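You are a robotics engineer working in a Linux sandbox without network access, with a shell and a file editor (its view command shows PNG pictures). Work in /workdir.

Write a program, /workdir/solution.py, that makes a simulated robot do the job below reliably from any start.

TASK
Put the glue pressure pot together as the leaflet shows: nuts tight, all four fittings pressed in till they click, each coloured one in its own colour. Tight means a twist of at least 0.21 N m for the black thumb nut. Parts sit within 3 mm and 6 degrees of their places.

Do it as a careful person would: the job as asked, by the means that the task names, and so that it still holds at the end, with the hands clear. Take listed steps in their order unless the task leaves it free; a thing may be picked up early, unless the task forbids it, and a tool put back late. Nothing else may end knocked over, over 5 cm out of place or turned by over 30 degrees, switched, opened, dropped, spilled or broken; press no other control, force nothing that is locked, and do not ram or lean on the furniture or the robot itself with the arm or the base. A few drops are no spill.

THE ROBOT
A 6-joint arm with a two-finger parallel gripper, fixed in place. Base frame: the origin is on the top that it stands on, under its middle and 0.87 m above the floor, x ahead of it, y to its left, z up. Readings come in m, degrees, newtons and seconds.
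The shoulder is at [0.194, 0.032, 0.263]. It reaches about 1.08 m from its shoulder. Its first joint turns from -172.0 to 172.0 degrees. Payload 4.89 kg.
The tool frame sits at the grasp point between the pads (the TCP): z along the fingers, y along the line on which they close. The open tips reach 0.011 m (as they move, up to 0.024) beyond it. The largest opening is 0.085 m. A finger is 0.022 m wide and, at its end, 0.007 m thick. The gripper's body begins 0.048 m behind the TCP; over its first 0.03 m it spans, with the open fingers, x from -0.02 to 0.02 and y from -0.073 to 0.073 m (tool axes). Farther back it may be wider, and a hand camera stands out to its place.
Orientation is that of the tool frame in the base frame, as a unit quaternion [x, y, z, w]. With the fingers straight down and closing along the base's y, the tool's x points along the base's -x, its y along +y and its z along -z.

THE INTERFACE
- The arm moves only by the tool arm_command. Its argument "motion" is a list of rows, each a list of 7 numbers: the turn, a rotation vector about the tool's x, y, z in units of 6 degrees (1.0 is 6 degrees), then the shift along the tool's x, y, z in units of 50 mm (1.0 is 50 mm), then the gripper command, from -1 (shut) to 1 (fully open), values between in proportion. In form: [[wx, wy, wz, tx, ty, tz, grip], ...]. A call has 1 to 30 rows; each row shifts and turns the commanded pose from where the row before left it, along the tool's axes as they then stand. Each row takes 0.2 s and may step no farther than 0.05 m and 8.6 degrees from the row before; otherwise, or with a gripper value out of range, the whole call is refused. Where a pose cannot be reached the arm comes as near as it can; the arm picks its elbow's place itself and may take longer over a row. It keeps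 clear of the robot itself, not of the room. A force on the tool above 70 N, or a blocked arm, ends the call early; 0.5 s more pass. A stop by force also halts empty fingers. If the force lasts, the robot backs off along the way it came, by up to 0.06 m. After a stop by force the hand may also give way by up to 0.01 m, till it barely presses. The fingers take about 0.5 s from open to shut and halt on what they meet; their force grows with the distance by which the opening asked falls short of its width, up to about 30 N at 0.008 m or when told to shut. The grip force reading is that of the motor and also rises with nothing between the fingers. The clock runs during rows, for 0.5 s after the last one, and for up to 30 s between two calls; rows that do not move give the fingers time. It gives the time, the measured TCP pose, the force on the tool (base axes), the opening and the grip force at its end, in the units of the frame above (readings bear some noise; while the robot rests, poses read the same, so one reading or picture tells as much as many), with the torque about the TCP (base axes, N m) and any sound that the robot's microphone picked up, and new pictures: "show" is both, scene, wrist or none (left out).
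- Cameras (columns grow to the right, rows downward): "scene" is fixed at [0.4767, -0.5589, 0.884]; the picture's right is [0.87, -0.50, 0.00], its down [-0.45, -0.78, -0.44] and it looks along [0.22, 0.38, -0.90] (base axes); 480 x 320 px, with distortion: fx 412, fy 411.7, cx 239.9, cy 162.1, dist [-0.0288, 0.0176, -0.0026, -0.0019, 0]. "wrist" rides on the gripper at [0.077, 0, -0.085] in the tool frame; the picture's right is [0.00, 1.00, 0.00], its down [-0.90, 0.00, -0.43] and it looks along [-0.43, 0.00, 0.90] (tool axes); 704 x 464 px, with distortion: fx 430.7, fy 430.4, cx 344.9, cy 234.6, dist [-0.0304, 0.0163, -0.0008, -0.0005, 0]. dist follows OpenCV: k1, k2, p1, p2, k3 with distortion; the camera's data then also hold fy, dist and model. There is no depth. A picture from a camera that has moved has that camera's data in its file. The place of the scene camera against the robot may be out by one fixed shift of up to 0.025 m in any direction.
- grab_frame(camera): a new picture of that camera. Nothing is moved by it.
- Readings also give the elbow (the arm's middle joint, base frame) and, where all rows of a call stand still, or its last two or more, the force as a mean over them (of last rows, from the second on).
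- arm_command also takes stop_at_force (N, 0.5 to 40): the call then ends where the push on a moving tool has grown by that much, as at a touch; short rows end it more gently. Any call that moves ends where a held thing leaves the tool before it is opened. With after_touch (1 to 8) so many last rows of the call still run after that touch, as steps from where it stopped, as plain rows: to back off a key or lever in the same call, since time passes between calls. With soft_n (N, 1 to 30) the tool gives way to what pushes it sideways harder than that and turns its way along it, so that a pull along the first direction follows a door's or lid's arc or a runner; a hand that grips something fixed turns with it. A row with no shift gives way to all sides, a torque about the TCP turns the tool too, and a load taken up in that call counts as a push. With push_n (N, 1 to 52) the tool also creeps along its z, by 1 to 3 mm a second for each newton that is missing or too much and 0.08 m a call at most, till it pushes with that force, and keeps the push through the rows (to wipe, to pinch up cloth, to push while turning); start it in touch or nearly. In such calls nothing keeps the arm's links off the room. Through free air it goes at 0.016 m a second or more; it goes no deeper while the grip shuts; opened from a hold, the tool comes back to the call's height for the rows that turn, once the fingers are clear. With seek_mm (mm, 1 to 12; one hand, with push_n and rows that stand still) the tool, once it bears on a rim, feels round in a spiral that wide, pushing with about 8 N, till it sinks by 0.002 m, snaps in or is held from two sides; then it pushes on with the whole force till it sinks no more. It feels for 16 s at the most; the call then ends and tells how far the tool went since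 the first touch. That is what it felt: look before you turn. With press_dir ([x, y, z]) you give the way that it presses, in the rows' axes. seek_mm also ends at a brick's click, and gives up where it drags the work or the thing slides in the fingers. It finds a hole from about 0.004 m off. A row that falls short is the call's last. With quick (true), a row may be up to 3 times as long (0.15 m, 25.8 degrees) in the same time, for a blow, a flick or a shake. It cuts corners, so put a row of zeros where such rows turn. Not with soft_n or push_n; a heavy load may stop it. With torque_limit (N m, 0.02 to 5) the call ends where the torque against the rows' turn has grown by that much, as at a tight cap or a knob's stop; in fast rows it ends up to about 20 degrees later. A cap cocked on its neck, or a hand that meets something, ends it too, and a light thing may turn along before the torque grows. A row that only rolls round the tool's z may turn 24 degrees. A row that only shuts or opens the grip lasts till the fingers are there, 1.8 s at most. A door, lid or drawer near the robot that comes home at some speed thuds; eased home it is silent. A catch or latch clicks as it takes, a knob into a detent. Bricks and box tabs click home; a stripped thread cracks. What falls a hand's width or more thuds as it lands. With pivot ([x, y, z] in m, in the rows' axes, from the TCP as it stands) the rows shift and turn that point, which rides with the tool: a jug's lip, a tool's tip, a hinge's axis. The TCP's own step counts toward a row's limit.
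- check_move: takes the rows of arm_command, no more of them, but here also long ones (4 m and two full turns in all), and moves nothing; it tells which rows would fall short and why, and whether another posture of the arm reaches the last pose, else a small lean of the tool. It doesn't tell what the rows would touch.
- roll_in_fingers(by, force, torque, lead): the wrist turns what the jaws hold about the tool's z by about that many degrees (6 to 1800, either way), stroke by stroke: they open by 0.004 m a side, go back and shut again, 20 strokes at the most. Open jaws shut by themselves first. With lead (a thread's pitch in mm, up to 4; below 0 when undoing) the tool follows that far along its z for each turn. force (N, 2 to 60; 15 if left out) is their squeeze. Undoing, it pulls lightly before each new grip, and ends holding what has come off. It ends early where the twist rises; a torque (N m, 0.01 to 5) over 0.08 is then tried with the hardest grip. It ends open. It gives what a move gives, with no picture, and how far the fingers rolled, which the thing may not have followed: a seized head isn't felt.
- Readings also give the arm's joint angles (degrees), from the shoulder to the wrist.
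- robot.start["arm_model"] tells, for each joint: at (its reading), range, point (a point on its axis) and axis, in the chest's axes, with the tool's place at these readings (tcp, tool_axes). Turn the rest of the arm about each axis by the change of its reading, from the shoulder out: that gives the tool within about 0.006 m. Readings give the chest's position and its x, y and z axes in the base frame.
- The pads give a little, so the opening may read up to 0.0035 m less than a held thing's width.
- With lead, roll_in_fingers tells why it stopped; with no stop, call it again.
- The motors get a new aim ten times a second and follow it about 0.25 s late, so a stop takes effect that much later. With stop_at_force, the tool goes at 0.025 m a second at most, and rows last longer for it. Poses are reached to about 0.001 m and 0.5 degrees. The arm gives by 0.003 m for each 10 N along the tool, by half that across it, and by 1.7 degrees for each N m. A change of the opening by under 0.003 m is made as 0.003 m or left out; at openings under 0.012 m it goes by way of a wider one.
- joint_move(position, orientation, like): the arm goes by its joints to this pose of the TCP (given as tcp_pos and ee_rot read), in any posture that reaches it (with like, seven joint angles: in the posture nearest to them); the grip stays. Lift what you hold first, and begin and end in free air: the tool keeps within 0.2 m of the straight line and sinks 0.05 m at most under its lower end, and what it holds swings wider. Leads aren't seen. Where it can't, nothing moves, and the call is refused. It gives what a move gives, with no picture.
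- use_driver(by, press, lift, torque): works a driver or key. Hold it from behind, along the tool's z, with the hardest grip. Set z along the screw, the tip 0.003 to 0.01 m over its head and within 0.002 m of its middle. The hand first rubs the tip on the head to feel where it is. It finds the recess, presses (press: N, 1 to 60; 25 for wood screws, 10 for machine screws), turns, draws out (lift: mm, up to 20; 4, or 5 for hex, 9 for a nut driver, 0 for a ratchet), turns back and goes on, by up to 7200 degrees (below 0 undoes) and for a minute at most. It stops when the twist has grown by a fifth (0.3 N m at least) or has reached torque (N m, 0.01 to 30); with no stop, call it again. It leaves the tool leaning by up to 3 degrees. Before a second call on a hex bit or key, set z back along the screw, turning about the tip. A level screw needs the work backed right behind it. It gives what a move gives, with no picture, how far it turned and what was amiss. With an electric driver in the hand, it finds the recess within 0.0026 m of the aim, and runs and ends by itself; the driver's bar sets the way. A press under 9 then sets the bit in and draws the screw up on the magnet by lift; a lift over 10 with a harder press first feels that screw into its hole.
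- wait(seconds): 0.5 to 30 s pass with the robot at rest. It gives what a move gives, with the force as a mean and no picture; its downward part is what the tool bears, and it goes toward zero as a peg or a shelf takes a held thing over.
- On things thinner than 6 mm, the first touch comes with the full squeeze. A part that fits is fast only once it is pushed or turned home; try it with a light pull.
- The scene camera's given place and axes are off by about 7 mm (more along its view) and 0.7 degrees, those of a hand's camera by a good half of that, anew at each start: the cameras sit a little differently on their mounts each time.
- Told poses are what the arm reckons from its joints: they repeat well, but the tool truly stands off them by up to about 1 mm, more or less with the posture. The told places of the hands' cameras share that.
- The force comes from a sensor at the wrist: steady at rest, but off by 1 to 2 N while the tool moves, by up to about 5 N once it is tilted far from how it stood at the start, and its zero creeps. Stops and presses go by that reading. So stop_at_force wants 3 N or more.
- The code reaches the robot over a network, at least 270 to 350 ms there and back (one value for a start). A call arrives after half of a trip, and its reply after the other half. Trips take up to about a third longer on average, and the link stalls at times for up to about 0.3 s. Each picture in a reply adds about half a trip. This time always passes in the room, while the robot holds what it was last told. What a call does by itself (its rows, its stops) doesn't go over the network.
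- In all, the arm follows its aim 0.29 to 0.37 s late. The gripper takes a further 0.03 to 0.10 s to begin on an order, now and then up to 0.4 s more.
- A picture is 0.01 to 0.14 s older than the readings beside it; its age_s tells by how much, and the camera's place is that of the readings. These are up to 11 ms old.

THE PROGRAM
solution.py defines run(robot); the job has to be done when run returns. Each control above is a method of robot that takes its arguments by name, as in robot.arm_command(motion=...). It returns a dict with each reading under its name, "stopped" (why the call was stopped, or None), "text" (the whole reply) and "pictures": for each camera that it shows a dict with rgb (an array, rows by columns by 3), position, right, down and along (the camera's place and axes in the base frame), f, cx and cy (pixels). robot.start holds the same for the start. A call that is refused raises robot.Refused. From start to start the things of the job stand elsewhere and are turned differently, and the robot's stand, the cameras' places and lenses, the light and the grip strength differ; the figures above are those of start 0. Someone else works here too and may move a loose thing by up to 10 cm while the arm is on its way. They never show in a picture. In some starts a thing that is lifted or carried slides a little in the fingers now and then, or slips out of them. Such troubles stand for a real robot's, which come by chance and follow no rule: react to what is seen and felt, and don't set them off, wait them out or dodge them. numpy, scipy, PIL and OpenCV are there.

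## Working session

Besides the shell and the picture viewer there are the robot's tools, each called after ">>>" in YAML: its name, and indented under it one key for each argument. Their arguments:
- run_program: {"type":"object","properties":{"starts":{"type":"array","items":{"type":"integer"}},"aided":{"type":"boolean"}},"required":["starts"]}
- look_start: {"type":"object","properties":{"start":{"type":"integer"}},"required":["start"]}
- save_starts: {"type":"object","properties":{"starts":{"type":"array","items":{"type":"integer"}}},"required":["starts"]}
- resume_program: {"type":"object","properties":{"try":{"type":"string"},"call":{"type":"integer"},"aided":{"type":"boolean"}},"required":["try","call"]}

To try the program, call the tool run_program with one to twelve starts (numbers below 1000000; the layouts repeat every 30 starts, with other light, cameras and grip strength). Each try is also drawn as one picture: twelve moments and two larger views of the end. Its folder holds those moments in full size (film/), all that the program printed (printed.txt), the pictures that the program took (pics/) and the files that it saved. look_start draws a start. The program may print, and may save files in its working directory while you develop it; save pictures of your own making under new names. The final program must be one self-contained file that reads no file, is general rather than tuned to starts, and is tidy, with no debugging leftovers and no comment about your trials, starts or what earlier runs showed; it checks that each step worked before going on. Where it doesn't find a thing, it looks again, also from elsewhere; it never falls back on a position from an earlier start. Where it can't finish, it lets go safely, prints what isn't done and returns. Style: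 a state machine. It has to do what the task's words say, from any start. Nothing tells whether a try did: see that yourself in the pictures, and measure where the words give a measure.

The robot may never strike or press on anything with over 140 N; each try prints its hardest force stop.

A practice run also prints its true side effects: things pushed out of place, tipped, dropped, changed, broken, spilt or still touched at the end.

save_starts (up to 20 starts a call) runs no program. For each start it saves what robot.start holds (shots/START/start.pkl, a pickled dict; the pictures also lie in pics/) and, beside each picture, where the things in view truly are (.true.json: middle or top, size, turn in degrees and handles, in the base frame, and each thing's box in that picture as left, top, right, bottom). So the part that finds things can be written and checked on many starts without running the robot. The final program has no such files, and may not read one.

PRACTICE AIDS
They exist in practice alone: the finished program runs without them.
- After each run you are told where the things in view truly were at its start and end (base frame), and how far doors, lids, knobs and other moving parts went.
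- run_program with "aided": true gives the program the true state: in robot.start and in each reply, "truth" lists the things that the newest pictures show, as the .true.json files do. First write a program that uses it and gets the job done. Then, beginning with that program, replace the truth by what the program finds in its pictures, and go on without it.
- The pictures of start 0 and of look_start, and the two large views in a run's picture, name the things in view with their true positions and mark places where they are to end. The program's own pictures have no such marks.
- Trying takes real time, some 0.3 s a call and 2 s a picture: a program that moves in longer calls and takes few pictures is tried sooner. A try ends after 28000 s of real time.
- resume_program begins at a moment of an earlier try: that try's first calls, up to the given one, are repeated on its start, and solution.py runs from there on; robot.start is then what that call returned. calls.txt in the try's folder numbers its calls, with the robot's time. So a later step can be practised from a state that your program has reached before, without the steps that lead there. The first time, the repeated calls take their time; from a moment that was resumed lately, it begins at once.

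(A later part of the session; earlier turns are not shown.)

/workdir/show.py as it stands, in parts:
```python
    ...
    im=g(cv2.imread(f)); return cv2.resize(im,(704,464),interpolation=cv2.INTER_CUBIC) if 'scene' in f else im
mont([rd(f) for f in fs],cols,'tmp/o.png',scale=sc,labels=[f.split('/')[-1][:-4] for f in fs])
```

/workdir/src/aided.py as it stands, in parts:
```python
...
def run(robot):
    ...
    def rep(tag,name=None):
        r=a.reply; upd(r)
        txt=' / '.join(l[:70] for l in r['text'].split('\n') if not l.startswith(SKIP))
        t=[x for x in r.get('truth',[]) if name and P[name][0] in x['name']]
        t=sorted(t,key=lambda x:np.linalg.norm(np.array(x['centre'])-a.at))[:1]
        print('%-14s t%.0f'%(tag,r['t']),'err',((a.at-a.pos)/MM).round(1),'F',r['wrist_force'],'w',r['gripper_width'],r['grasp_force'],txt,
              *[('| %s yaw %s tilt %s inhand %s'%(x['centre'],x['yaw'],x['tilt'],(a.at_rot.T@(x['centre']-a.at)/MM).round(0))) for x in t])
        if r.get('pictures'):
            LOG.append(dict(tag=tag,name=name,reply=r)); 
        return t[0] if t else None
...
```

>>> run_program:
  starts: [2,3,4,5,6,7,8,9]
  aided: true

```text
start 2: the program ran to its end; ended at 510 s after 175 calls; force stops 0; side effects: none; picture: runs/014_start2/film.png
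truly, at the start (base frame, m): pressure pot middle [0.77, -0.239, -0.061], turned -48.0 degrees; glue strainer middle [0.854, -0.348, -0.084], turned -45.0 degrees; lid gasket middle [0.982, -0.411, -0.118], turned -45.0 degrees; pressure pot lid middle [0.539, 0.026, -0.107], turned -42.0 degrees; thick washer middle [0.586, -0.121, -0.118], turned -42.0 degrees; thick washer middle [0.628, -0.075, -0.118], turned -42.0 degrees; thick washer middle [0.67, -0.029, -0.118], turned -42.0 degrees; black thumb nut middle [0.403, -0.043, -0.113], turned -42.0 degrees; black thumb nut middle [0.454, -0.089, -0.113], turned -42.0 degrees; black thumb nut middle [0.504, -0.134, -0.113], turned -42.0 degrees; blue air regulator middle [0.798, -0.411, -0.089], turned -45.0 degrees; black pressure gauge middle [0.858, -0.471, -0.097], turned -45.0 degrees; red safety valve middle [0.918, -0.532, -0.095], turned -45.0 degrees; brass riser pipe middle [0.914, -0.288, -0.068], turned -45.0 degrees; lid board middle [0.534, -0.033, -0.126], turned -42.0 degrees
truly, at the end (base frame, m): pressure pot middle [0.773, -0.241, -0.061], turned -50.0 degrees; pressure pot lid middle [0.775, -0.24, -0.002], turned -50.0 degrees; thick washer middle [0.824, -0.199, -0.005], turned 17.0 degrees; thick washer middle [0.779, -0.323, -0.005], turned -50.0 degrees; black thumb nut middle [0.824, -0.199, 0.014], turned 156.0 degrees; black thumb nut middle [0.695, -0.221, 0.014], turned 160.0 degrees; black thumb nut middle [0.779, -0.322, 0.014], turned 159.0 degrees; blue air regulator middle [0.785, -0.22, 0.004], turned -101.0 degrees; black pressure gauge middle [0.735, -0.273, 0.006], turned -47.0 degrees; red safety valve middle [0.803, -0.262, 0.008], turned 178.0 degrees; brass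 riser pipe middle [0.766, -0.248, -0.005], turned -48.0 degrees; fittings board middle [0.918, -0.411, -0.111], turned -45.0 degrees; pressure pot leaflet middle [0.943, 0.01, 0.003], turned -48.0 degrees

start 3: the program ran to its end; ended at 478 s after 169 calls; force stops 0; side effects: none; picture: runs/014_start3/film.png
truly, at the start (base frame, m): pressure pot middle [0.701, -0.216, -0.061], turned -37.0 degrees; glue strainer middle [0.854, -0.348, -0.084], turned -45.0 degrees; lid gasket middle [0.982, -0.411, -0.118], turned -45.0 degrees; pressure pot lid middle [0.544, 0.029, -0.107], turned -45.0 degrees; thick washer middle [0.584, -0.12, -0.118], turned -45.0 degrees; thick washer middle [0.628, -0.076, -0.118], turned -45.0 degrees; thick washer middle [0.672, -0.032, -0.118], turned -45.0 degrees; black thumb nut middle [0.405, -0.033, -0.113], turned -45.0 degrees; black thumb nut middle [0.453, -0.081, -0.113], turned -45.0 degrees; black thumb nut middle [0.501, -0.129, -0.113], turned -45.0 degrees; blue air regulator middle [0.798, -0.411, -0.089], turned -45.0 degrees; black pressure gauge middle [0.858, -0.471, -0.097], turned -45.0 degrees; red safety valve middle [0.918, -0.532, -0.095], turned -45.0 degrees; brass riser pipe middle [0.914, -0.288, -0.068], turned -45.0 degrees; lid board middle [0.536, -0.03, -0.126], turned -45.0 degrees
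truly, at the end (base frame, m): pressure pot middle [0.701, -0.216, -0.061], turned -37.0 degrees; lid gasket middle [0.691, -0.208, -0.016], turned -7.0 degrees; pressure pot lid middle [0.703, -0.214, 0.003], turned -37.0 degrees; black thumb nut middle [0.741, -0.163, 0.014], turned 155.0 degrees; black thumb nut middle [0.62, -0.215, 0.014], turned 165.0 degrees; black thumb nut middle [0.725, -0.294, 0.014], turned 160.0 degrees; blue air regulator middle [0.68, -0.187, 0.018], turned -52.0 degrees; black pressure gauge middle [0.672, -0.256, 0.011], turned -37.0 degrees; red safety valve middle [0.736, -0.229, 0.013], turned -167.0 degrees; brass riser pipe middle [0.696, -0.224, 0.0], turned -37.0 degrees; pressure pot leaflet middle [0.937, 0.009, 0.003], turned -42.0 degrees; fittings board middle [0.918, -0.411, -0.111], turned -45.0 degrees; lid board middle [0.536, -0.03, -0.126], turned -45.0 degrees

start 4: the program ran to its end; ended at 509 s after 171 calls; force stops 0; side effects: none; picture: runs/014_start4/film.png
truly, at the start (base frame, m): pressure pot middle [0.712, -0.202, -0.061], turned -34.0 degrees; glue strainer middle [0.854, -0.349, -0.084], turned -40.0 degrees; lid gasket middle [0.986, -0.402, -0.118], turned -40.0 degrees; pressure pot lid middle [0.544, 0.029, -0.107], turned -45.0 degrees; thick washer middle [0.584, -0.12, -0.118], turned -45.0 degrees; thick washer middle [0.628, -0.076, -0.118], turned -45.0 degrees; thick washer middle [0.672, -0.032, -0.118], turned -45.0 degrees; black thumb nut middle [0.405, -0.033, -0.113], turned -45.0 degrees; black thumb nut middle [0.453, -0.081, -0.113], turned -45.0 degrees; black thumb nut middle [0.501, -0.129, -0.113], turned -45.0 degrees; blue air regulator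 middle [0.803, -0.418, -0.089], turned -40.0 degrees; black pressure gauge middle [0.868, -0.472, -0.097], turned -40.0 degrees; red safety valve middle [0.933, -0.527, -0.095], turned -40.0 degrees; brass riser pipe middle [0.909, -0.284, -0.068], turned -40.0 degrees
truly, at the end (base frame, m): pressure pot middle [0.713, -0.208, -0.061], turned -35.0 degrees; pressure pot lid middle [0.715, -0.205, -0.002], turned -35.0 degrees; thick washer middle [0.751, -0.154, -0.005], turned 26.0 degrees; thick washer middle [0.632, -0.208, -0.005], turned -50.0 degrees; thick washer middle [0.738, -0.284, -0.005], turned -111.0 degrees; black thumb nut middle [0.751, -0.154, 0.014], turned 155.0 degrees; black thumb nut middle [0.632, -0.208, 0.014], turned 164.0 degrees; black thumb nut middle [0.739, -0.285, 0.014], turned 161.0 degrees; blue air regulator middle [0.691, -0.179, 0.014], turned -49.0 degrees; black pressure gauge middle [0.684, -0.248, 0.006], turned -34.0 degrees; red safety valve middle [0.746, -0.213, 0.021], turned -174.0 degrees; brass riser pipe middle [0.708, -0.215, -0.005], turned -34.0 degrees; pressure pot leaflet middle [0.89, 0.035, 0.003], turned -54.0 degrees; fittings board middle [0.923, -0.407, -0.111], turned -40.0 degrees; lid board middle [0.536, -0.03, -0.126], turned -45.0 degrees

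start 5: the program ran to its end; ended at 465 s after 155 calls; force stops 0; side effects: none; picture: runs/014_start5/film.png
truly, at the start (base frame, m): pressure pot middle [0.732, -0.19, -0.061], turned -28.0 degrees; glue strainer middle [0.854, -0.348, -0.084], turned -45.0 degrees; lid gasket middle [0.981, -0.412, -0.118], turned -45.0 degrees; pressure pot lid middle [0.548, 0.026, -0.107], turned -45.0 degrees; thick washer middle [0.587, -0.123, -0.118], turned -45.0 degrees; thick washer middle [0.631, -0.079, -0.118], turned -45.0 degrees; thick washer middle [0.675, -0.036, -0.118], turned -45.0 degrees; black thumb nut middle [0.408, -0.034, -0.113], turned -45.0 degrees; black thumb nut middle [0.456, -0.083, -0.113], turned -45.0 degrees; black thumb nut middle [0.504, -0.131, -0.113], turned -45.0 degrees; blue air regulator middle [0.798, -0.412, -0.089], turned -45.0 degrees; black pressure gauge middle [0.858, -0.472, -0.097], turned -45.0 degrees; red safety valve middle [0.918, -0.532, -0.095], turned -45.0 degrees; brass riser pipe middle [0.914, -0.288, -0.068], turned -45.0 degrees; lid board middle [0.539, -0.032, -0.126], turned -45.0 degrees
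truly, at the end (base frame, m): pressure pot middle [0.731, -0.188, -0.061], turned -30.0 degrees; pressure pot lid middle [0.732, -0.185, -0.002], turned -29.0 degrees; thick washer middle [0.764, -0.13, -0.005], turned 41.0 degrees; thick washer middle [0.651, -0.196, -0.005], turned -37.0 degrees; thick washer middle [0.765, -0.261, -0.005], turned -102.0 degrees; black thumb nut middle [0.764, -0.13, 0.014], turned 164.0 degrees; black thumb nut middle [0.618, -0.344, -0.121], turned -70.0 degrees; black thumb nut middle [0.504, -0.131, -0.113], turned -45.0 degrees; blue air regulator middle [0.706, -0.161, 0.014], turned -42.0 degrees; black pressure gauge middle [0.707, -0.231, 0.006], turned -28.0 degrees; red safety valve middle [0.766, -0.195, 0.008], turned -160.0 degrees; brass riser pipe middle [0.727, -0.196, -0.004], turned -28.0 degrees; pressure pot leaflet middle [0.962, -0.006, 0.003], turned -61.0 degrees; fittings board middle [0.918, -0.412, -0.111], turned -45.0 degrees; lid board middle [0.539, -0.032, -0.126], turned -45.0 degrees

start 6: the program ran to its end; ended at 493 s after 150 calls; force stops 0; side effects: none; picture: runs/014_start6/film.png
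truly, at the start (base frame, m): pressure pot middle [0.778, -0.232, -0.061], turned -49.0 degrees; glue strainer middle [0.854, -0.348, -0.084], turned -45.0 degrees; lid gasket middle [0.981, -0.412, -0.118], turned -45.0 degrees; pressure pot lid middle [0.539, 0.034, -0.107], turned -41.0 degrees; thick washer middle [0.588, -0.112, -0.118], turned -41.0 degrees; thick washer middle [0.629, -0.066, -0.118], turned -41.0 degrees; thick washer middle [0.67, -0.019, -0.118], turned -41.0 degrees; black thumb nut middle [0.404, -0.037, -0.113], turned -41.0 degrees; black thumb nut middle [0.455, -0.082, -0.113], turned -41.0 degrees; black thumb nut middle [0.506, -0.127, -0.113], turned -41.0 degrees; blue air regulator middle [0.798, -0.412, -0.089], turned -45.0 degrees; black pressure gauge middle [0.858, -0.472, -0.097], turned -45.0 degrees; red safety valve middle [0.918, -0.532, -0.095], turned -45.0 degrees; brass riser pipe middle [0.914, -0.288, -0.068], turned -45.0 degrees; lid board middle [0.534, -0.025, -0.126], turned -41.0 degrees
truly, at the end (base frame, m): pressure pot middle [0.775, -0.229, -0.061], turned -48.0 degrees; lid gasket middle [0.77, -0.231, -0.018], turned -36.0 degrees; pressure pot lid middle [0.778, -0.226, 0.001], turned -48.0 degrees; thick washer middle [0.826, -0.185, -0.005], turned 17.0 degrees; thick washer middle [0.697, -0.211, -0.002], turned -41.0 degrees; thick washer middle [0.784, -0.309, 0.002], turned -34.0 degrees; black thumb nut middle [0.821, -0.109, -0.119], turned -36.0 degrees; black thumb nut middle [0.506, -0.127, -0.113], turned -41.0 degrees; blue air regulator middle [0.761, -0.194, 0.015], turned -64.0 degrees; black pressure gauge middle [0.739, -0.26, 0.011], turned -49.0 degrees; red safety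 valve middle [0.807, -0.246, 0.011], turned -175.0 degrees; brass riser pipe middle [0.769, -0.234, -0.001], turned -49.0 degrees; fittings board middle [0.918, -0.412, -0.111], turned -45.0 degrees; pressure pot leaflet middle [0.86, 0.043, 0.003], turned -45.0 degrees

start 7: the program ran to its end; ended at 461 s after 164 calls; force stops 0; side effects: none; picture: runs/014_start7/film.png
truly, at the start (base frame, m): pressure pot middle [0.706, -0.189, -0.061], turned -41.0 degrees; glue strainer middle [0.854, -0.348, -0.084], turned -45.0 degrees; lid gasket middle [0.981, -0.412, -0.118], turned -45.0 degrees; pressure pot lid middle [0.538, 0.028, -0.107], turned -43.0 degrees; thick washer middle [0.583, -0.119, -0.118], turned -43.0 degrees; thick washer middle [0.625, -0.074, -0.118], turned -43.0 degrees; thick washer middle [0.667, -0.028, -0.118], turned -43.0 degrees; black thumb nut middle [0.401, -0.039, -0.113], turned -43.0 degrees; black thumb nut middle [0.451, -0.085, -0.113], turned -43.0 degrees; black thumb nut middle [0.501, -0.132, -0.113], turned -43.0 degrees; blue air regulator middle [0.798, -0.412, -0.089], turned -45.0 degrees; black pressure gauge middle [0.858, -0.472, -0.097], turned -45.0 degrees; red safety valve middle [0.918, -0.532, -0.095], turned -45.0 degrees; brass riser pipe middle [0.914, -0.288, -0.068], turned -45.0 degrees; lid board middle [0.531, -0.031, -0.126], turned -43.0 degrees
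truly, at the end (base frame, m): pressure pot middle [0.705, -0.19, -0.061], turned -40.0 degrees; lid gasket middle [0.698, -0.198, -0.021], turned -41.0 degrees; pressure pot lid middle [0.707, -0.189, -0.002], turned -40.0 degrees; thick washer middle [0.749, -0.14, -0.005], turned 29.0 degrees; thick washer middle [0.625, -0.185, -0.005], turned -40.0 degrees; thick washer middle [0.725, -0.269, -0.005], turned -115.0 degrees; black thumb nut middle [0.748, -0.139, 0.014], turned 167.0 degrees; black thumb nut middle [0.624, -0.184, 0.014], turned 156.0 degrees; black thumb nut middle [0.725, -0.269, 0.014], turned 168.0 degrees; blue air regulator middle [0.686, -0.161, 0.014], turned -56.0 degrees; black pressure gauge middle [0.743, -0.461, -0.108], turned -85.0 degrees; red safety valve middle [0.739, -0.206, 0.008], turned -171.0 degrees; brass riser pipe middle [0.699, -0.199, -0.005], turned -41.0 degrees; pressure pot leaflet middle [0.944, -0.005, 0.003], turned -31.0 degrees; lid board middle [0.531, -0.031, -0.126], turned -43.0 degrees; fittings board middle [0.918, -0.411, -0.111], turned -45.0 degrees

start 8: the program ran to its end; ended at 483 s after 166 calls; force stops 1, the hardest at 70 N; side effects: none; picture: runs/014_start8/film.png
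truly, at the start (base frame, m): pressure pot middle [0.697, -0.24, -0.061], turned -28.0 degrees; glue strainer middle [0.859, -0.336, -0.084], turned -42.0 degrees; lid gasket middle [0.99, -0.393, -0.118], turned -42.0 degrees; pressure pot lid middle [0.543, 0.034, -0.107], turned -45.0 degrees; thick washer middle [0.581, -0.115, -0.118], turned -45.0 degrees; thick washer middle [0.625, -0.072, -0.118], turned -45.0 degrees; thick washer middle [0.67, -0.028, -0.118], turned -45.0 degrees; black thumb nut middle [0.403, -0.027, -0.113], turned -45.0 degrees; black thumb nut middle [0.451, -0.076, -0.113], turned -45.0 degrees; black thumb nut middle [0.499, -0.124, -0.113], turned -45.0 degrees; blue air regulator middle [0.806, -0.403, -0.089], turned -42.0 degrees; black pressure gauge middle [0.87, -0.46, -0.097], turned -42.0 degrees; red safety valve middle [0.933, -0.516, -0.095], turned -42.0 degrees; brass riser pipe middle [0.916, -0.273, -0.068], turned -42.0 degrees
truly, at the end (base frame, m): pressure pot middle [0.697, -0.24, -0.061], turned -28.0 degrees; pressure pot lid middle [0.698, -0.238, -0.002], turned -27.0 degrees; thick washer middle [0.727, -0.181, -0.005], turned 34.0 degrees; thick washer middle [0.733, -0.312, -0.005], turned -103.0 degrees; black thumb nut middle [0.728, -0.181, 0.014], turned 148.0 degrees; black thumb nut middle [0.617, -0.252, 0.014], turned 150.0 degrees; black thumb nut middle [0.733, -0.313, 0.014], turned 153.0 degrees; blue air regulator middle [0.671, -0.215, 0.014], turned -41.0 degrees; black pressure gauge middle [0.674, -0.284, 0.006], turned -28.0 degrees; red safety valve middle [0.732, -0.247, 0.008], turned -154.0 degrees; brass riser pipe middle [0.692, -0.249, -0.005], turned -27.0 degrees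; fittings board middle [0.926, -0.396, -0.111], turned -42.0 degrees; pressure pot leaflet middle [0.95, 0.015, 0.003], turned -38.0 degrees; lid board middle [0.534, -0.025, -0.126], turned -45.0 degrees

start 9: the program ran to its end; ended at 489 s after 177 calls; force stops 0; side effects: none; picture: runs/014_start9/film.png
truly, at the start (base frame, m): pressure pot middle [0.735, -0.231, -0.061], turned -38.0 degrees; glue strainer middle [0.854, -0.348, -0.084], turned -45.0 degrees; lid gasket middle [0.981, -0.412, -0.118], turned -45.0 degrees; pressure pot lid middle [0.544, 0.028, -0.107], turned -45.0 degrees; thick washer middle [0.584, -0.12, -0.118], turned -45.0 degrees; thick washer middle [0.628, -0.076, -0.118], turned -45.0 degrees; thick washer middle [0.672, -0.033, -0.118], turned -45.0 degrees; black thumb nut middle [0.405, -0.033, -0.113], turned -45.0 degrees; black thumb nut middle [0.453, -0.081, -0.113], turned -45.0 degrees; black thumb nut middle [0.501, -0.129, -0.113], turned -45.0 degrees; blue air regulator middle [0.798, -0.412, -0.089], turned -45.0 degrees; black pressure gauge middle [0.858, -0.472, -0.097], turned -45.0 degrees; red safety valve middle [0.918, -0.532, -0.095], turned -45.0 degrees; brass riser pipe middle [0.914, -0.288, -0.068], turned -45.0 degrees; lid board middle [0.536, -0.03, -0.126], turned -45.0 degrees
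truly, at the end (base frame, m): pressure pot middle [0.735, -0.231, -0.061], turned -38.0 degrees; lid gasket middle [0.729, -0.239, -0.021], turned -12.0 degrees; pressure pot lid middle [0.736, -0.229, -0.002], turned -38.0 degrees; thick washer middle [0.776, -0.178, -0.005], turned 25.0 degrees; thick washer middle [0.757, -0.309, -0.005], turned -110.0 degrees; black thumb nut middle [0.776, -0.178, 0.014], turned 152.0 degrees; black thumb nut middle [0.654, -0.228, 0.014], turned 161.0 degrees; black thumb nut middle [0.758, -0.309, 0.014], turned 157.0 degrees; blue air regulator middle [0.713, -0.201, 0.014], turned -53.0 degrees; black pressure gauge middle [0.704, -0.27, 0.006], turned -38.0 degrees; red safety valve middle [0.768, -0.244, 0.008], turned -159.0 degrees; brass riser pipe middle [0.728, -0.238, -0.005], turned -38.0 degrees; fittings board middle [0.918, -0.412, -0.111], turned -45.0 degrees; pressure pot leaflet middle [0.865, 0.068, 0.003], turned -30.0 degrees; lid board middle [0.536, -0.03, -0.126], turned -45.0 degrees
```

```bash
cd /workdir; for d in $(ls -d runs/* | tail -8); do echo == $d; grep -E "^(SLID|LOST|MOVED|EMPTY|LYING|no |none|TRAVEL|Trace|press|lost)|heard" $d/printed.txt | cut -c1-170 | grep -v "^press.*heard: snap"; done
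```

```text
== runs/014_start2
TRAVEL FAIL [ 0.6996 -0.2463  0.0165] [ 0.9186 -0.4161  0.026 ] t: 89.2
LOST
lost           t93 err [-0.1  0.  -0.1] F [0.1, 0.1, -0.5] w 0.0202 0.0  | [0.972, -0.404, -0.118] yaw -37.0 tilt 0 inhand [-22. -27. 150.]
SLID [-0.7  0.9  0.1] 3
SLID [-0.7  2.7 -0.9] 2
press 8.4      t421 err [ 3.  -2.4  0. ] F [0.2, -0.3, 1.8] w 0.0256 30.7 stopped in row 19: the force on the tool changed by as much as was ask
TRAVEL FAIL [ 0.8571 -0.471  -0.0418] [ 0.8577 -0.4747 -0.0394] t: 433.9
== runs/014_start3
LOST
lost           t94 err [0.4 0.5 0.6] F [1.7, 0.0, 1.1] w 0.02 0.0  | [0.981, -0.409, -0.118] yaw -45.0 tilt 0 inhand [ 233. -264.  212.]
SLID [-4.3 17.6 -1. ] 9
MOVED
none
== runs/014_start4
MOVED
SLID [ 0.8 -1.1  1.1] 3
SLID [-2.   4.2 -0.9] 1
press 7.1      t497 err [1.3 0.3 0. ] F [1.8, 1.8, 5.9] w 0.0177 33.9 stopped in row 19: the force on the tool changed by as much as was ask
== runs/014_start5
LYING {'name': 'black thumb nut', 'centre': [0.618, -0.344, -0.121], 'size': [0.03, 0.03, 0.017], 'yaw': -70.0, 'tilt': 180, 'foot_top_z': [-0.13, -0.113]}
press -2.0     t343 err [ 0.3 -0.4  0. ] F [-1.1, -0.1, 1.4] w 0.0208 37.6 stopped in row 15: the force on the tool changed by as much as was ask
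== runs/014_start6
SLID [ 0.2  8.2 -4. ] 4
TRAVEL FAIL [ 0.6959 -0.2124  0.1338] [ 0.6965 -0.2127  0.1295] t: 226.1
open           t290 err [ 0.   0.1 -2.9] F [0.1, 0.3, -0.3] w 0.0384 0.1 heard: thud | [0.821, -0.109, -0.119] yaw -36.0 tilt 43 inhand [  7. -81. 154.]
LYING {'name': 'black thumb nut', 'centre': [0.821, -0.109, -0.119], 'size': [0.03, 0.03, 0.017], 'yaw': -36.0, 'tilt': 43, 'foot_top_z': [-0.138, -0.099]}
LYING {'name': 'black thumb nut', 'centre': [0.821, -0.109, -0.119], 'size': [0.03, 0.03, 0.017], 'yaw': -36.0, 'tilt': 43, 'foot_top_z': [-0.138, -0.099]}
press 0.2      t357 err [ 0.1 -0.4  0. ] F [-2.1, 1.4, 4.3] w 0.0207 36.3 stopped in row 16: the force on the tool changed by as much as was ask
== runs/014_start7
SLID [ 0.4 -0.2 -0.9] 3
SLID [-0.2  1.7  0.1] 3
SLID [-1.5  2.  -1.9] 1
TRAVEL FAIL [ 0.6727 -0.2264  0.0502] [ 0.8572 -0.472   0.0804] t: 411.6
LOST
lost           t415 err [0.  0.  0.2] F [-0.3, 0.9, -0.7] w 0.0545 0.0 
LYING {'name': 'black pressure gauge', 'centre': [0.743, -0.461, -0.108], 'size': [0.04, 0.04, 0.043], 'yaw': -85.0, 'tilt': 180, 'foot_top_z': [-0.13, -0.087]}
== runs/014_start8
SLID [-11.5  14.4  12. ] 25
TRAVEL FAIL [0.5141 0.032  0.0794] [0.5099 0.0319 0.0808] t: 105.6
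SLID [ 1.2 -1.2  3.1] 1
SLID [-1.5  0.4 -2.5] 2
== runs/014_start9
LOST
lost           t92 err [-0.5 -1.6  0.2] F [0.1, 1.0, -0.2] w 0.0201 0.0  | [0.988, -0.406, -0.118] yaw -36.0 tilt 0 inhand [ 204. -249.  204.]
SLID [-4.2  9.5  0. ] 0
SLID [ 0.1 -2.4 -0.4] 1
SLID [-0.9 -2.1 -0.4] 0
MOVED
```

```bash
cd /workdir; cat > ev.sh <<'EOF'
# usage: ev.sh run part
awk -v p="$2" '/^PLAN/{on=($2==p)} on' runs/$1/printed.txt | grep -vE "^(near|find|at|check|pre|t:|tcp_pos|ee_rot|wrist_|gripper_w|grasp_f|joint|elbow|chest|mean|\[\{| *$)" | sed 's/stopped in row \([0-9]*\): the force on the tool changed by as much as was aske/stop\1/; s/the tool went since the first touch:/went/' | cut -c1-${3:-190}
EOF
for s in 2 3 6 8 9; do echo == $s; bash ev.sh 014_start$s gasket; done
```

```text
== 2
PLAN gasket yaw 96 lean 12 -> yaw 93 clear 10.1
grip           t86 err [-0.4 -0.6 -0.1] F [0.4, -0.3, 0.1] w 0.0086 30.4  | [0.981, -0.411, -0.118] yaw -45.0 tilt 0 inhand [ -1. -57.  35.]
lift           t87 err [-0.2 -0.6 -0.3] F [-0.3, -0.1, -0.5] w 0.0086 30.6  | [0.981, -0.412, -0.093] yaw -45.0 tilt 0 inhand [ -0. -57.  35.]
TRAVEL FAIL [ 0.6996 -0.2463  0.0165] [ 0.9186 -0.4161  0.026 ] t: 89.2
stopped in row 4: the held thing left the tool; the commanded pose is now the measured one
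hover          t89 err [0. 0. 0.] F [0.2, 0.2, -0.3] w 0.0 23.1 stopped in row 4: the held thing left the tool; the commanded pose is  | [0.972, -0.404, -0.118] yaw -37.0 tilt 0 inhand [-22.
LOST
lost           t93 err [-0.1  0.  -0.1] F [0.1, 0.1, -0.5] w 0.0202 0.0  | [0.972, -0.404, -0.118] yaw -37.0 tilt 0 inhand [-22. -27. 150.]
PLAN gasket yaw 96 lean 8 -> yaw 100 clear 19.5
grip           t108 err [ 0.  -0.5  0.7] F [0.2, -0.4, 0.2] w 0.0094 30.3  | [0.971, -0.404, -0.118] yaw -37.0 tilt 0 inhand [ -1. -58.  31.]
lift           t109 err [-0.2 -0.4  0.4] F [-0.3, 0.2, -0.8] w 0.0094 30.8  | [0.971, -0.404, -0.093] yaw -37.0 tilt 0 inhand [ -1. -58.  31.]
hover          t114 err [-0.5  0.2  0.4] F [-0.3, 0.0, 0.4] w 0.0094 30.7  | [0.762, -0.244, -0.008] yaw -33.0 tilt 0 inhand [ -1. -58.  31.]
down 1.7       t116 err [-0.6 -0.1  0. ] F [-0.3, 0.2, 1.4] w 0.0094 30.7 stop5
open           t118 err [-0.6 -0.1  0. ] F [0.4, -0.1, -0.3] w 0.0158 0.2  | [0.762, -0.245, -0.021] yaw -33.0 tilt 0 inhand [ -1. -58.  32.]
== 3
PLAN gasket yaw 96 lean 12 -> yaw 104 clear 10.0
grip           t84 err [-0.2 -0.2 -0.4] F [1.7, -0.3, 0.4] w 0.0088 39.7  | [0.982, -0.411, -0.118] yaw -45.0 tilt 0 inhand [ -1. -58.  35.]
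lift           t86 err [-0.2 -0.2 -0. ] F [1.8, 0.0, -0.3] w 0.0 31.0 stopped in row 2: the held thing left the tool; the commanded pose is  | [0.981, -0.409, -0.118] yaw -45.0 tilt 0 inhand
hover          t91 err [0.4 0.6 0.5] F [1.6, 0.0, 1.1] w 0.0 31.1  | [0.981, -0.409, -0.118] yaw -45.0 tilt 0 inhand [ 233. -264.  212.]
LOST
lost           t94 err [0.4 0.5 0.6] F [1.7, 0.0, 1.1] w 0.02 0.0  | [0.981, -0.409, -0.118] yaw -45.0 tilt 0 inhand [ 233. -264.  212.]
PLAN gasket yaw 96 lean 12 -> yaw 104 clear 10.1
grip           t108 err [-0.6 -0.7  0.2] F [1.3, 0.2, 0.7] w 0.008 39.9  | [0.981, -0.408, -0.118] yaw -44.0 tilt 0 inhand [ -3. -59.  36.]
lift           t110 err [-0.8 -0.5 -0.4] F [1.9, -0.8, -0.3] w 0.008 39.9  | [0.98, -0.407, -0.094] yaw -44.0 tilt 0 inhand [ -4. -58.  36.]
hover          t115 err [ 0.2 -0.3  0.5] F [2.2, -0.4, 1.2] w 0.0067 39.0  | [0.691, -0.206, -0.009] yaw -20.0 tilt 9 inhand [-19. -58.  35.]
SLID [-4.3 17.6 -1. ] 9
down 12.8      t117 err [0.3 0.9 0. ] F [1.8, 0.1, 0.1] w 0.0 32.4 stop3
open           t119 err [0.3 0.1 0.3] F [1.8, -0.4, 0.7] w 0.016 0.1  | [0.69, -0.206, -0.018] yaw -7.0 tilt 6 inhand [-38. -55.  42.]
== 6
PLAN gasket yaw 96 lean 12 -> yaw 92 clear 9.9
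grip           t88 err [ 0.2 -0.4  0.3] F [0.5, 0.9, 0.3] w 0.008 36.8  | [0.982, -0.408, -0.118] yaw -42.0 tilt 0 inhand [ -6. -59.  36.]
lift           t89 err [-0.3 -0.  -0.1] F [-0.3, 0.3, -0.8] w 0.008 36.9  | [0.981, -0.407, -0.094] yaw -41.0 tilt 0 inhand [ -6. -59.  36.]
hover          t94 err [-0.2 -0.5 -0. ] F [-0.2, 0.6, -0.3] w 0.0077 36.8  | [0.771, -0.23, -0.012] yaw -42.0 tilt 4 inhand [-10. -58.  39.]
SLID [ 0.2  8.2 -4. ] 4
down 2.1       t97 err [-0.4 -0.3  0. ] F [-0.2, 0.5, 0.8] w 0.0068 36.4 stop5
open           t99 err [-0.4 -0.3  0. ] F [-0.3, 0.5, -0.2] w 0.016 0.1  | [0.771, -0.234, -0.017] yaw -37.0 tilt 4 inhand [-14. -59.  37.]
== 8
PLAN gasket yaw 97 lean 12 -> yaw 126 clear 20.0
grip           t85 err [-1.  -1.   0.3] F [0.1, -0.4, 0.6] w 0.0083 35.0  | [0.989, -0.391, -0.118] yaw -40.0 tilt 0 inhand [ -4. -58.  36.]
lift           t86 err [-1.1 -0.8 -0.6] F [0.0, -0.1, -0.5] w 0.0073 34.3  | [0.986, -0.378, -0.1] yaw -29.0 tilt 9 inhand [-17. -56.  40.]
hover          t91 err [-0.2 -0.2  3.5] F [3.0, 2.5, 8.2] w 0.0068 34.5  | [0.681, -0.234, 0.004] yaw 7.0 tilt 25 inhand [-18. -59.  26.]
SLID [-11.5  14.4  12. ] 25
down 18.7      t94 err [-3.   0.7  0. ] F [0.0, -0.4, 1.8] w 0.0 24.6 stops so far: 1, the hardest at 70 N / stop3
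open           t95 err [-2.5  1.5  0. ] F [0.1, -0.1, 0.2] w 0.0161 0.1 stops so far: 1, the hardest at 70 N | [0.691, -0.247, -0.018] yaw 2.0 tilt 3 inhand [-18. -57.  38.]
TRAVEL FAIL [0.5141 0.032  0.0794] [0.5099 0.0319 0.0808] t: 105.6
stops so far: 1, the hardest at 70 N
== 9
PLAN gasket yaw 96 lean 12 -> yaw 103 clear 10.0
grip           t83 err [-0.8 -1.6  0.2] F [0.7, 1.4, -0.1] w 0.0076 29.9  | [0.981, -0.41, -0.118] yaw -44.0 tilt 0 inhand [ -4. -59.  36.]
lift           t85 err [-0.6 -1.6 -0. ] F [0.6, 0.7, -0.7] w 0.0 24.5 stopped in row 2: the held thing left the tool; the commanded pose is  | [0.988, -0.406, -0.118] yaw -36.0 tilt 0 inhand
hover          t89 err [-0.5 -1.6  0.2] F [0.4, 1.1, -0.4] w 0.0 24.2  | [0.988, -0.406, -0.118] yaw -36.0 tilt 0 inhand [ 204. -249.  204.]
LOST
lost           t92 err [-0.5 -1.6  0.2] F [0.1, 1.0, -0.2] w 0.0201 0.0  | [0.988, -0.406, -0.118] yaw -36.0 tilt 0 inhand [ 204. -249.  204.]
PLAN gasket yaw 96 lean 12 -> yaw 109 clear 18.0
grip           t107 err [-0.3 -1.9  0.5] F [0.4, 0.9, 1.4] w 0.0068 28.8  | [0.987, -0.396, -0.118] yaw -25.0 tilt 0 inhand [-13. -59.  35.]
lift           t108 err [-0.5 -1.8 -0. ] F [0.2, 0.8, -0.9] w 0.0068 29.2  | [0.986, -0.395, -0.094] yaw -25.0 tilt 0 inhand [-14. -58.  35.]
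hover          t113 err [-1.1 -2.2  0.4] F [0.3, 1.1, -0.4] w 0.0068 29.0  | [0.725, -0.229, -0.008] yaw -12.0 tilt 0 inhand [-13. -59.  35.]
SLID [-4.2  9.5  0. ] 0
down 1.1       t116 err [-0.2 -2.2  0. ] F [0.3, 1.0, 0.5] w 0.0068 29.3 stop5
open           t118 err [-0.2 -2.2 -0.1] F [0.2, 1.2, 0.4] w 0.016 0.0  | [0.73, -0.239, -0.021] yaw -13.0 tilt 0 inhand [-13. -58.  36.]
```

```bash
cd /workdir; echo 7; bash ev.sh 014_start7 gauge; echo 5;  bash ev.sh 014_start5 nut | tail -12; echo 4; bash ev.sh 014_start4 red; echo 2; bash ev.sh 014_start2 blue; for s in 2 4 7 8 9; do echo == $s; grep -B3 "^SLID" runs/014_start$s/printed.txt | grep -v "^--" | grep -v gasket | sed 's/err.*w 0/w 0/' | cut -c1-150 | tail -12; done
```

```text
7
PLAN gauge yaw -1 lean 4 -> yaw 3 clear 2.7
grip           t408 err [-0.5  0.2 -1.2] F [-0.9, 1.0, -0.1] w 0.0391 30.6  | [0.858, -0.471, -0.097] yaw -45.0 tilt 2 inhand [ 0.  1. 22.]
lift           t409 err [-0.3  0.3 -1.2] F [-0.3, 1.3, -0.4] w 0.0391 30.6  | [0.858, -0.471, -0.072] yaw -45.0 tilt 2 inhand [ 0.  1. 22.]
TRAVEL FAIL [ 0.6727 -0.2264  0.0502] [ 0.8572 -0.472   0.0804] t: 411.6
stopped in row 6: the held thing left the tool; the commanded pose is now the measured one
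hover          t412 err [0. 0. 0.] F [-0.6, 0.7, -0.6] w 0.0 23.1 stopped in row 6: the held thing left the tool; the commanded pose is  | [0.758, -0.488, -0.102] yaw -105.0 tilt 153 inhand 
LOST
lost           t415 err [0.  0.  0.2] F [-0.3, 0.9, -0.7] w 0.0545 0.0 
LYING {'name': 'black pressure gauge', 'centre': [0.743, -0.461, -0.108], 'size': [0.04, 0.04, 0.043], 'yaw': -85.0, 'tilt': 180, 'foot_top_z': [-0.13, -0.087]}
5
pull -1.8      t258 err [-0.1  0.   0. ] F [1.2, 3.0, 0.3] w 0.0297 36.9 stop4
open           t260 err [-1.1 -1.7  0. ] F [0.6, 0.3, 0.0] w 0.0383 0.0  | [0.764, -0.13, 0.014] yaw 164.0 tilt 0 inhand [ 1. -1. 20.]
PLAN nut yaw -12 lean 0 -> yaw 80 clear 16.1
grip           t278 err [-1.4 -1.4  0.9] F [-0.3, 0.2, 0.5] w 0.029 37.3  | [0.456, -0.085, -0.113] yaw -44.0 tilt 2 inhand [-2. -0. 21.]
lift           t280 err [-1.3 -1.4  0.8] F [-0.3, 0.0, -0.7] w 0.029 38.1  | [0.456, -0.085, -0.088] yaw -44.0 tilt 2 inhand [-1. -0. 21.]
hover          t285 err [-2.  -1.8  0.5] F [0.2, 1.1, 0.1] w 0.029 37.6  | [0.65, -0.201, 0.024] yaw 48.0 tilt 2 inhand [-2. -0. 21.]
down 1.5       t287 err [-1.9 -1.8  0. ] F [1.0, 0.0, 1.4] w 0.029 37.4 stop4
start 1.5      t291 err [0. 0. 0.] F [-1.2, 0.3, 4.7] w 0.0277 37.9 
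pull 2.2       t293 err [-0.8 -0.3 -2.3] F [-0.2, -1.0, -0.5] w 0.0277 38.4 
open           t294 err [-0.9 -0.4 -2.5] F [-0.2, -0.8, -0.2] w 0.038 0.3  | [0.638, -0.211, 0.004] yaw 154.0 tilt 102 inhand [-12.   8.  34.]
LYING {'name': 'black thumb nut', 'centre': [0.618, -0.344, -0.121], 'size': [0.03, 0.03, 0.017], 'yaw': -70.0, 'tilt': 180, 'foot_top_z': [-0.13, -0.113]}
tightened      t311 err [-1.   0.1 -2.4] F [-0.8, -0.5, 0.3] w 0.0439 0.1  | [0.731, -0.186, -0.002] yaw -30.0 tilt 0 inhand [-18.  13. 114.]
4
PLAN red yaw -31 lean 32 -> yaw -145 clear 3.6
grip           t462 err [ 0.3  0.  -0.4] F [0.7, 1.1, -0.1] w 0.0195 33.9  | [0.933, -0.527, -0.095] yaw -40.0 tilt 0 inhand [ 5. -0. 19.]
lift           t463 err [ 0.1  0.  -0.1] F [0.6, 0.8, -0.9] w 0.0195 33.8  | [0.933, -0.527, -0.07] yaw -40.0 tilt 0 inhand [ 5. -0. 19.]
hover          t472 err [-0.4 -0.4 -0.4] F [1.6, 0.4, 0.4] w 0.0195 34.0  | [0.745, -0.213, 0.029] yaw -155.0 tilt 0 inhand [ 4. -1. 20.]
down 11.2      t474 err [-0.3 -0.4  0. ] F [1.8, 0.8, 1.2] w 0.0195 33.0 stop5
SEEK 10.7      t491 err [0. 0. 0.] F [-0.4, 1.4, 8.2] w 0.0183 33.3 went [0.0006, 0.0001, -0.0006]
down 10.7      t493 err [ 0.1 -0.2  0. ] F [1.6, 0.7, 3.4] w 0.0183 34.0 stop3
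open           t500 err [1.3 0.3 0. ] F [1.4, 0.9, 0.2] w 0.0264 0.1  | [0.746, -0.213, 0.021] yaw -174.0 tilt 0 inhand [ 0. -1. 16.]
end            t508 err [-0.1  0.5 -0.9] F [1.0, 0.0, -0.5] w 0.0264 0.1 
2
PLAN blue yaw -29 lean 0 -> yaw -47 clear 11.5
grip           t390 err [-0.3 -0.1 -0.7] F [-0.1, -0.1, 0.8] w 0.0259 31.7  | [0.798, -0.411, -0.089] yaw -45.0 tilt 0 inhand [-0.  0. 30.]
lift           t391 err [-0.5  0.  -0.7] F [-0.6, 0.0, 0.0] w 0.0259 30.6  | [0.798, -0.411, -0.065] yaw -45.0 tilt 0 inhand [-0.  0. 31.]
hover          t396 err [-0.   0.2 -1. ] F [0.2, 0.4, 0.4] w 0.0259 30.6  | [0.755, -0.206, 0.034] yaw -63.0 tilt 0 inhand [-0.  0. 31.]
down 11.3      t398 err [ 0.5 -0.1  0. ] F [0.4, -0.6, 0.9] w 0.0259 30.8 stop5
SEEK 10.6      t415 err [0. 0. 0.] F [-0.8, 0.6, 8.6] w 0.0259 31.0 went [-0.0001, 0.0001, -0.0008]
down 10.5      t417 err [ 0.5 -0.3  0. ] F [0.7, -0.4, 2.4] w 0.0259 30.6 stop3
open           t423 err [ 2.9 -2.3  0. ] F [-0.1, 0.3, 0.8] w 0.0338 0.1  | [0.782, -0.222, 0.004] yaw -121.0 tilt 88 inhand [-26.   9.  50.]
== 2
grip           t279 w 0.0292 30.9  | [0.454, -0.09, -0.113] yaw -41.0 tilt 3 inhand [-1.  0. 21.]
lift           t281 w 0.0292 31.0  | [0.454, -0.09, -0.088] yaw -41.0 tilt 3 inhand [-1.  0. 20.]
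hover          t286 w 0.0288 30.5  | [0.69, -0.221, 0.024] yaw 58.0 tilt 3 inhand [-1.  0. 21.]
SLID [-0.7  0.9  0.1] 3
grip           t316 w 0.0281 31.1  | [0.504, -0.135, -0.113] yaw -41.0 tilt 2 inhand [-2.  0. 21.]
lift           t317 w 0.0281 31.0  | [0.504, -0.135, -0.088] yaw -41.0 tilt 2 inhand [-2.  0. 21.]
hover          t323 w 0.0281 31.1  | [0.778, -0.317, 0.023] yaw 58.0 tilt 2 inhand [-3. -0. 22.]
SLID [-0.7  2.7 -0.9] 2
== 4
grip           t236 w 0.0303 34.0  | [0.493, 0.014, -0.113] yaw -43.0 tilt 3 inhand [ 1. -0. 19.]
lift           t238 w 0.0303 33.9  | [0.492, 0.015, -0.088] yaw -43.0 tilt 3 inhand [ 2.  1. 19.]
hover          t243 w 0.0303 33.8  | [0.75, -0.148, 0.025] yaw 57.0 tilt 3 inhand [ 1. -0. 20.]
SLID [ 0.8 -1.1  1.1] 3
grip           t305 w 0.0288 34.0  | [0.501, -0.129, -0.113] yaw -45.0 tilt 0 inhand [-3.  0. 21.]
lift           t306 w 0.0288 34.1  | [0.501, -0.129, -0.089] yaw -45.0 tilt 0 inhand [-3.  0. 22.]
hover          t312 w 0.0288 33.5  | [0.738, -0.274, 0.023] yaw 56.0 tilt 1 inhand [-4.  0. 22.]
SLID [-2.   4.2 -0.9] 1
== 7
grip           t222 w 0.03 31.0  | [0.401, -0.038, -0.113] yaw -42.0 tilt 2 inhand [ 1.  0. 20.]
lift           t223 w 0.03 30.7  | [0.401, -0.038, -0.089] yaw -42.0 tilt 2 inhand [ 1.  1. 21.]
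hover          t229 w 0.0295 30.8  | [0.75, -0.139, 0.023] yaw 65.0 tilt 3 inhand [-0.  1. 22.]
SLID [ 0.4 -0.2 -0.9] 3
grip           t258 w 0.0293 31.1  | [0.451, -0.084, -0.113] yaw -41.0 tilt 2 inhand [-0.  0. 20.]
lift           t259 w 0.0288 30.9  | [0.451, -0.083, -0.088] yaw -41.0 tilt 2 inhand [-1.  1. 20.]
hover          t264 w 0.0288 31.2  | [0.625, -0.18, 0.024] yaw 51.0 tilt 3 inhand [-1.  0. 20.]
SLID [-0.2  1.7  0.1] 3
grip           t294 w 0.0281 30.6  | [0.5, -0.134, -0.113] yaw -40.0 tilt 2 inhand [-1. -0. 21.]
lift           t296 w 0.0281 30.9  | [0.5, -0.134, -0.088] yaw -40.0 tilt 2 inhand [-1. -0. 21.]
hover          t301 w 0.0281 30.5  | [0.723, -0.266, 0.022] yaw 67.0 tilt 1 inhand [-3.  1. 22.]
SLID [-1.5  2.  -1.9] 1
== 8
grip           t85 w 0.0083 35.0  | [0.989, -0.391, -0.118] yaw -40.0 tilt 0 inhand [ -4. -58.  36.]
lift           t86 w 0.0073 34.3  | [0.986, -0.378, -0.1] yaw -29.0 tilt 9 inhand [-17. -56.  40.]
hover          t91 w 0.0068 34.5  | [0.681, -0.234, 0.004] yaw 7.0 tilt 25 inhand [-18. -59.  26.]
SLID [-11.5  14.4  12. ] 25
grip           t301 w 0.0289 34.7 stops so far: 1, the hardest at 70 N | [0.499, -0.124, -0.113] yaw -45.0 tilt 1 inhand [ 2. -0. 19.]
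lift           t302 w 0.0289 34.8 stops so far: 1, the hardest at 70 N | [0.499, -0.124, -0.089] yaw -45.0 tilt 1 inhand [ 3.  0. 20.]
hover          t307 w 0.0289 34.6 stops so far: 1, the hardest at 70 N | [0.734, -0.314, 0.027] yaw 47.0 tilt 1 inhand [ 2.  1. 19.]
SLID [ 1.2 -1.2  3.1] 1
grip           t336 w 0.0208 34.8 stops so far: 1, the hardest at 70 N | [0.916, -0.271, -0.068] yaw -42.0 tilt 2 inhand [ 3. -0. 46.]
lift           t337 w 0.0208 34.5 stops so far: 1, the hardest at 70 N | [0.916, -0.271, -0.028] yaw -42.0 tilt 2 inhand [ 3. -1. 46.]
hover          t341 w 0.0208 35.2 stops so far: 1, the hardest at 70 N | [0.691, -0.248, 0.072] yaw -28.0 tilt 2 inhand [ 3. -1. 47.]
SLID [-1.5  0.4 -2.5] 2
== 9
grip           t107 w 0.0068 28.8  | [0.987, -0.396, -0.118] yaw -25.0 tilt 0 inhand [-13. -59.  35.]
lift           t108 w 0.0068 29.2  | [0.986, -0.395, -0.094] yaw -25.0 tilt 0 inhand [-14. -58.  35.]
hover          t113 w 0.0068 29.0  | [0.725, -0.229, -0.008] yaw -12.0 tilt 0 inhand [-13. -59.  35.]
SLID [-4.2  9.5  0. ] 0
grip           t162 w 0.0213 29.9  | [0.584, -0.122, -0.118] yaw -43.0 tilt 0 inhand [-0.  0. 22.]
lift           t163 w 0.0213 29.8  | [0.584, -0.122, -0.093] yaw -43.0 tilt 0 inhand [-1. -0. 22.]
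hover          t168 w 0.0213 29.6  | [0.776, -0.181, 0.019] yaw 24.0 tilt 1 inhand [-0. -0. 22.]
SLID [ 0.1 -2.4 -0.4] 1
grip           t189 w 0.0217 29.8  | [0.628, -0.077, -0.118] yaw -45.0 tilt 0 inhand [ 0.  0. 22.]
lift           t190 w 0.0217 29.4  | [0.628, -0.077, -0.093] yaw -45.0 tilt 0 inhand [ 0.  0. 22.]
hover          t194 w 0.0217 30.2  | [0.653, -0.23, 0.019] yaw -38.0 tilt 0 inhand [ 1. -0. 22.]
SLID [-0.9 -2.1 -0.4] 0
```

```bash
cd /workdir; cat > data.py <<'EOF'
import pickle,glob,cv2,numpy as np
def load(run):
    L=pickle.load(open(glob.glob('runs/'+run+'/log.pkl')[0],'rb'))
    return L
def pic(e,cam='wrist'):
    c=dict(e['reply']['pictures'][cam]); c['rgb']=cv2.imdecode(c['rgb'],1); return c
RUNS=['013_start1']+['014_start%d'%i for i in range(2,10)]
def mont(ims,cols,path='tmp/o.png',labels=None,scale=1):
    h=max(i.shape[0] for i in ims); w=max(i.shape[1] for i in ims)
    rows=-(-len(ims)//cols); M=np.zeros((rows*h,cols*w,3),'uint8')
    for k,i in enumerate(ims):
        y,x=k//cols*h,k%cols*w; M[y:y+i.shape[0],x:x+i.shape[1]]=i[:,:,::-1]
        if labels: cv2.putText(M,str(labels[k]),(x+4,y+int(18/scale)),0,0.5/scale,(0,255,255),max(1,int(round(1/scale))))
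    cv2.imwrite(path,cv2.resize(M,None,fx=scale,fy=scale,interpolation=cv2.INTER_AREA if scale<1 else cv2.INTER_CUBIC))
EOF
python - <<'EOF'
from data import *
ims=[];lab=[]
for r in RUNS[:8]:
    L=load(r)
    for tag in ('surveypot','surveyfit','surveylid','potlabel'):
        e=[e for e in L if e['tag']==tag][0]; ims.append(pic(e)['rgb']); lab.append(r[-6:]+tag)
mont(ims,4,labels=lab,scale=0.55)
EOF
```

```text
(no output)
```

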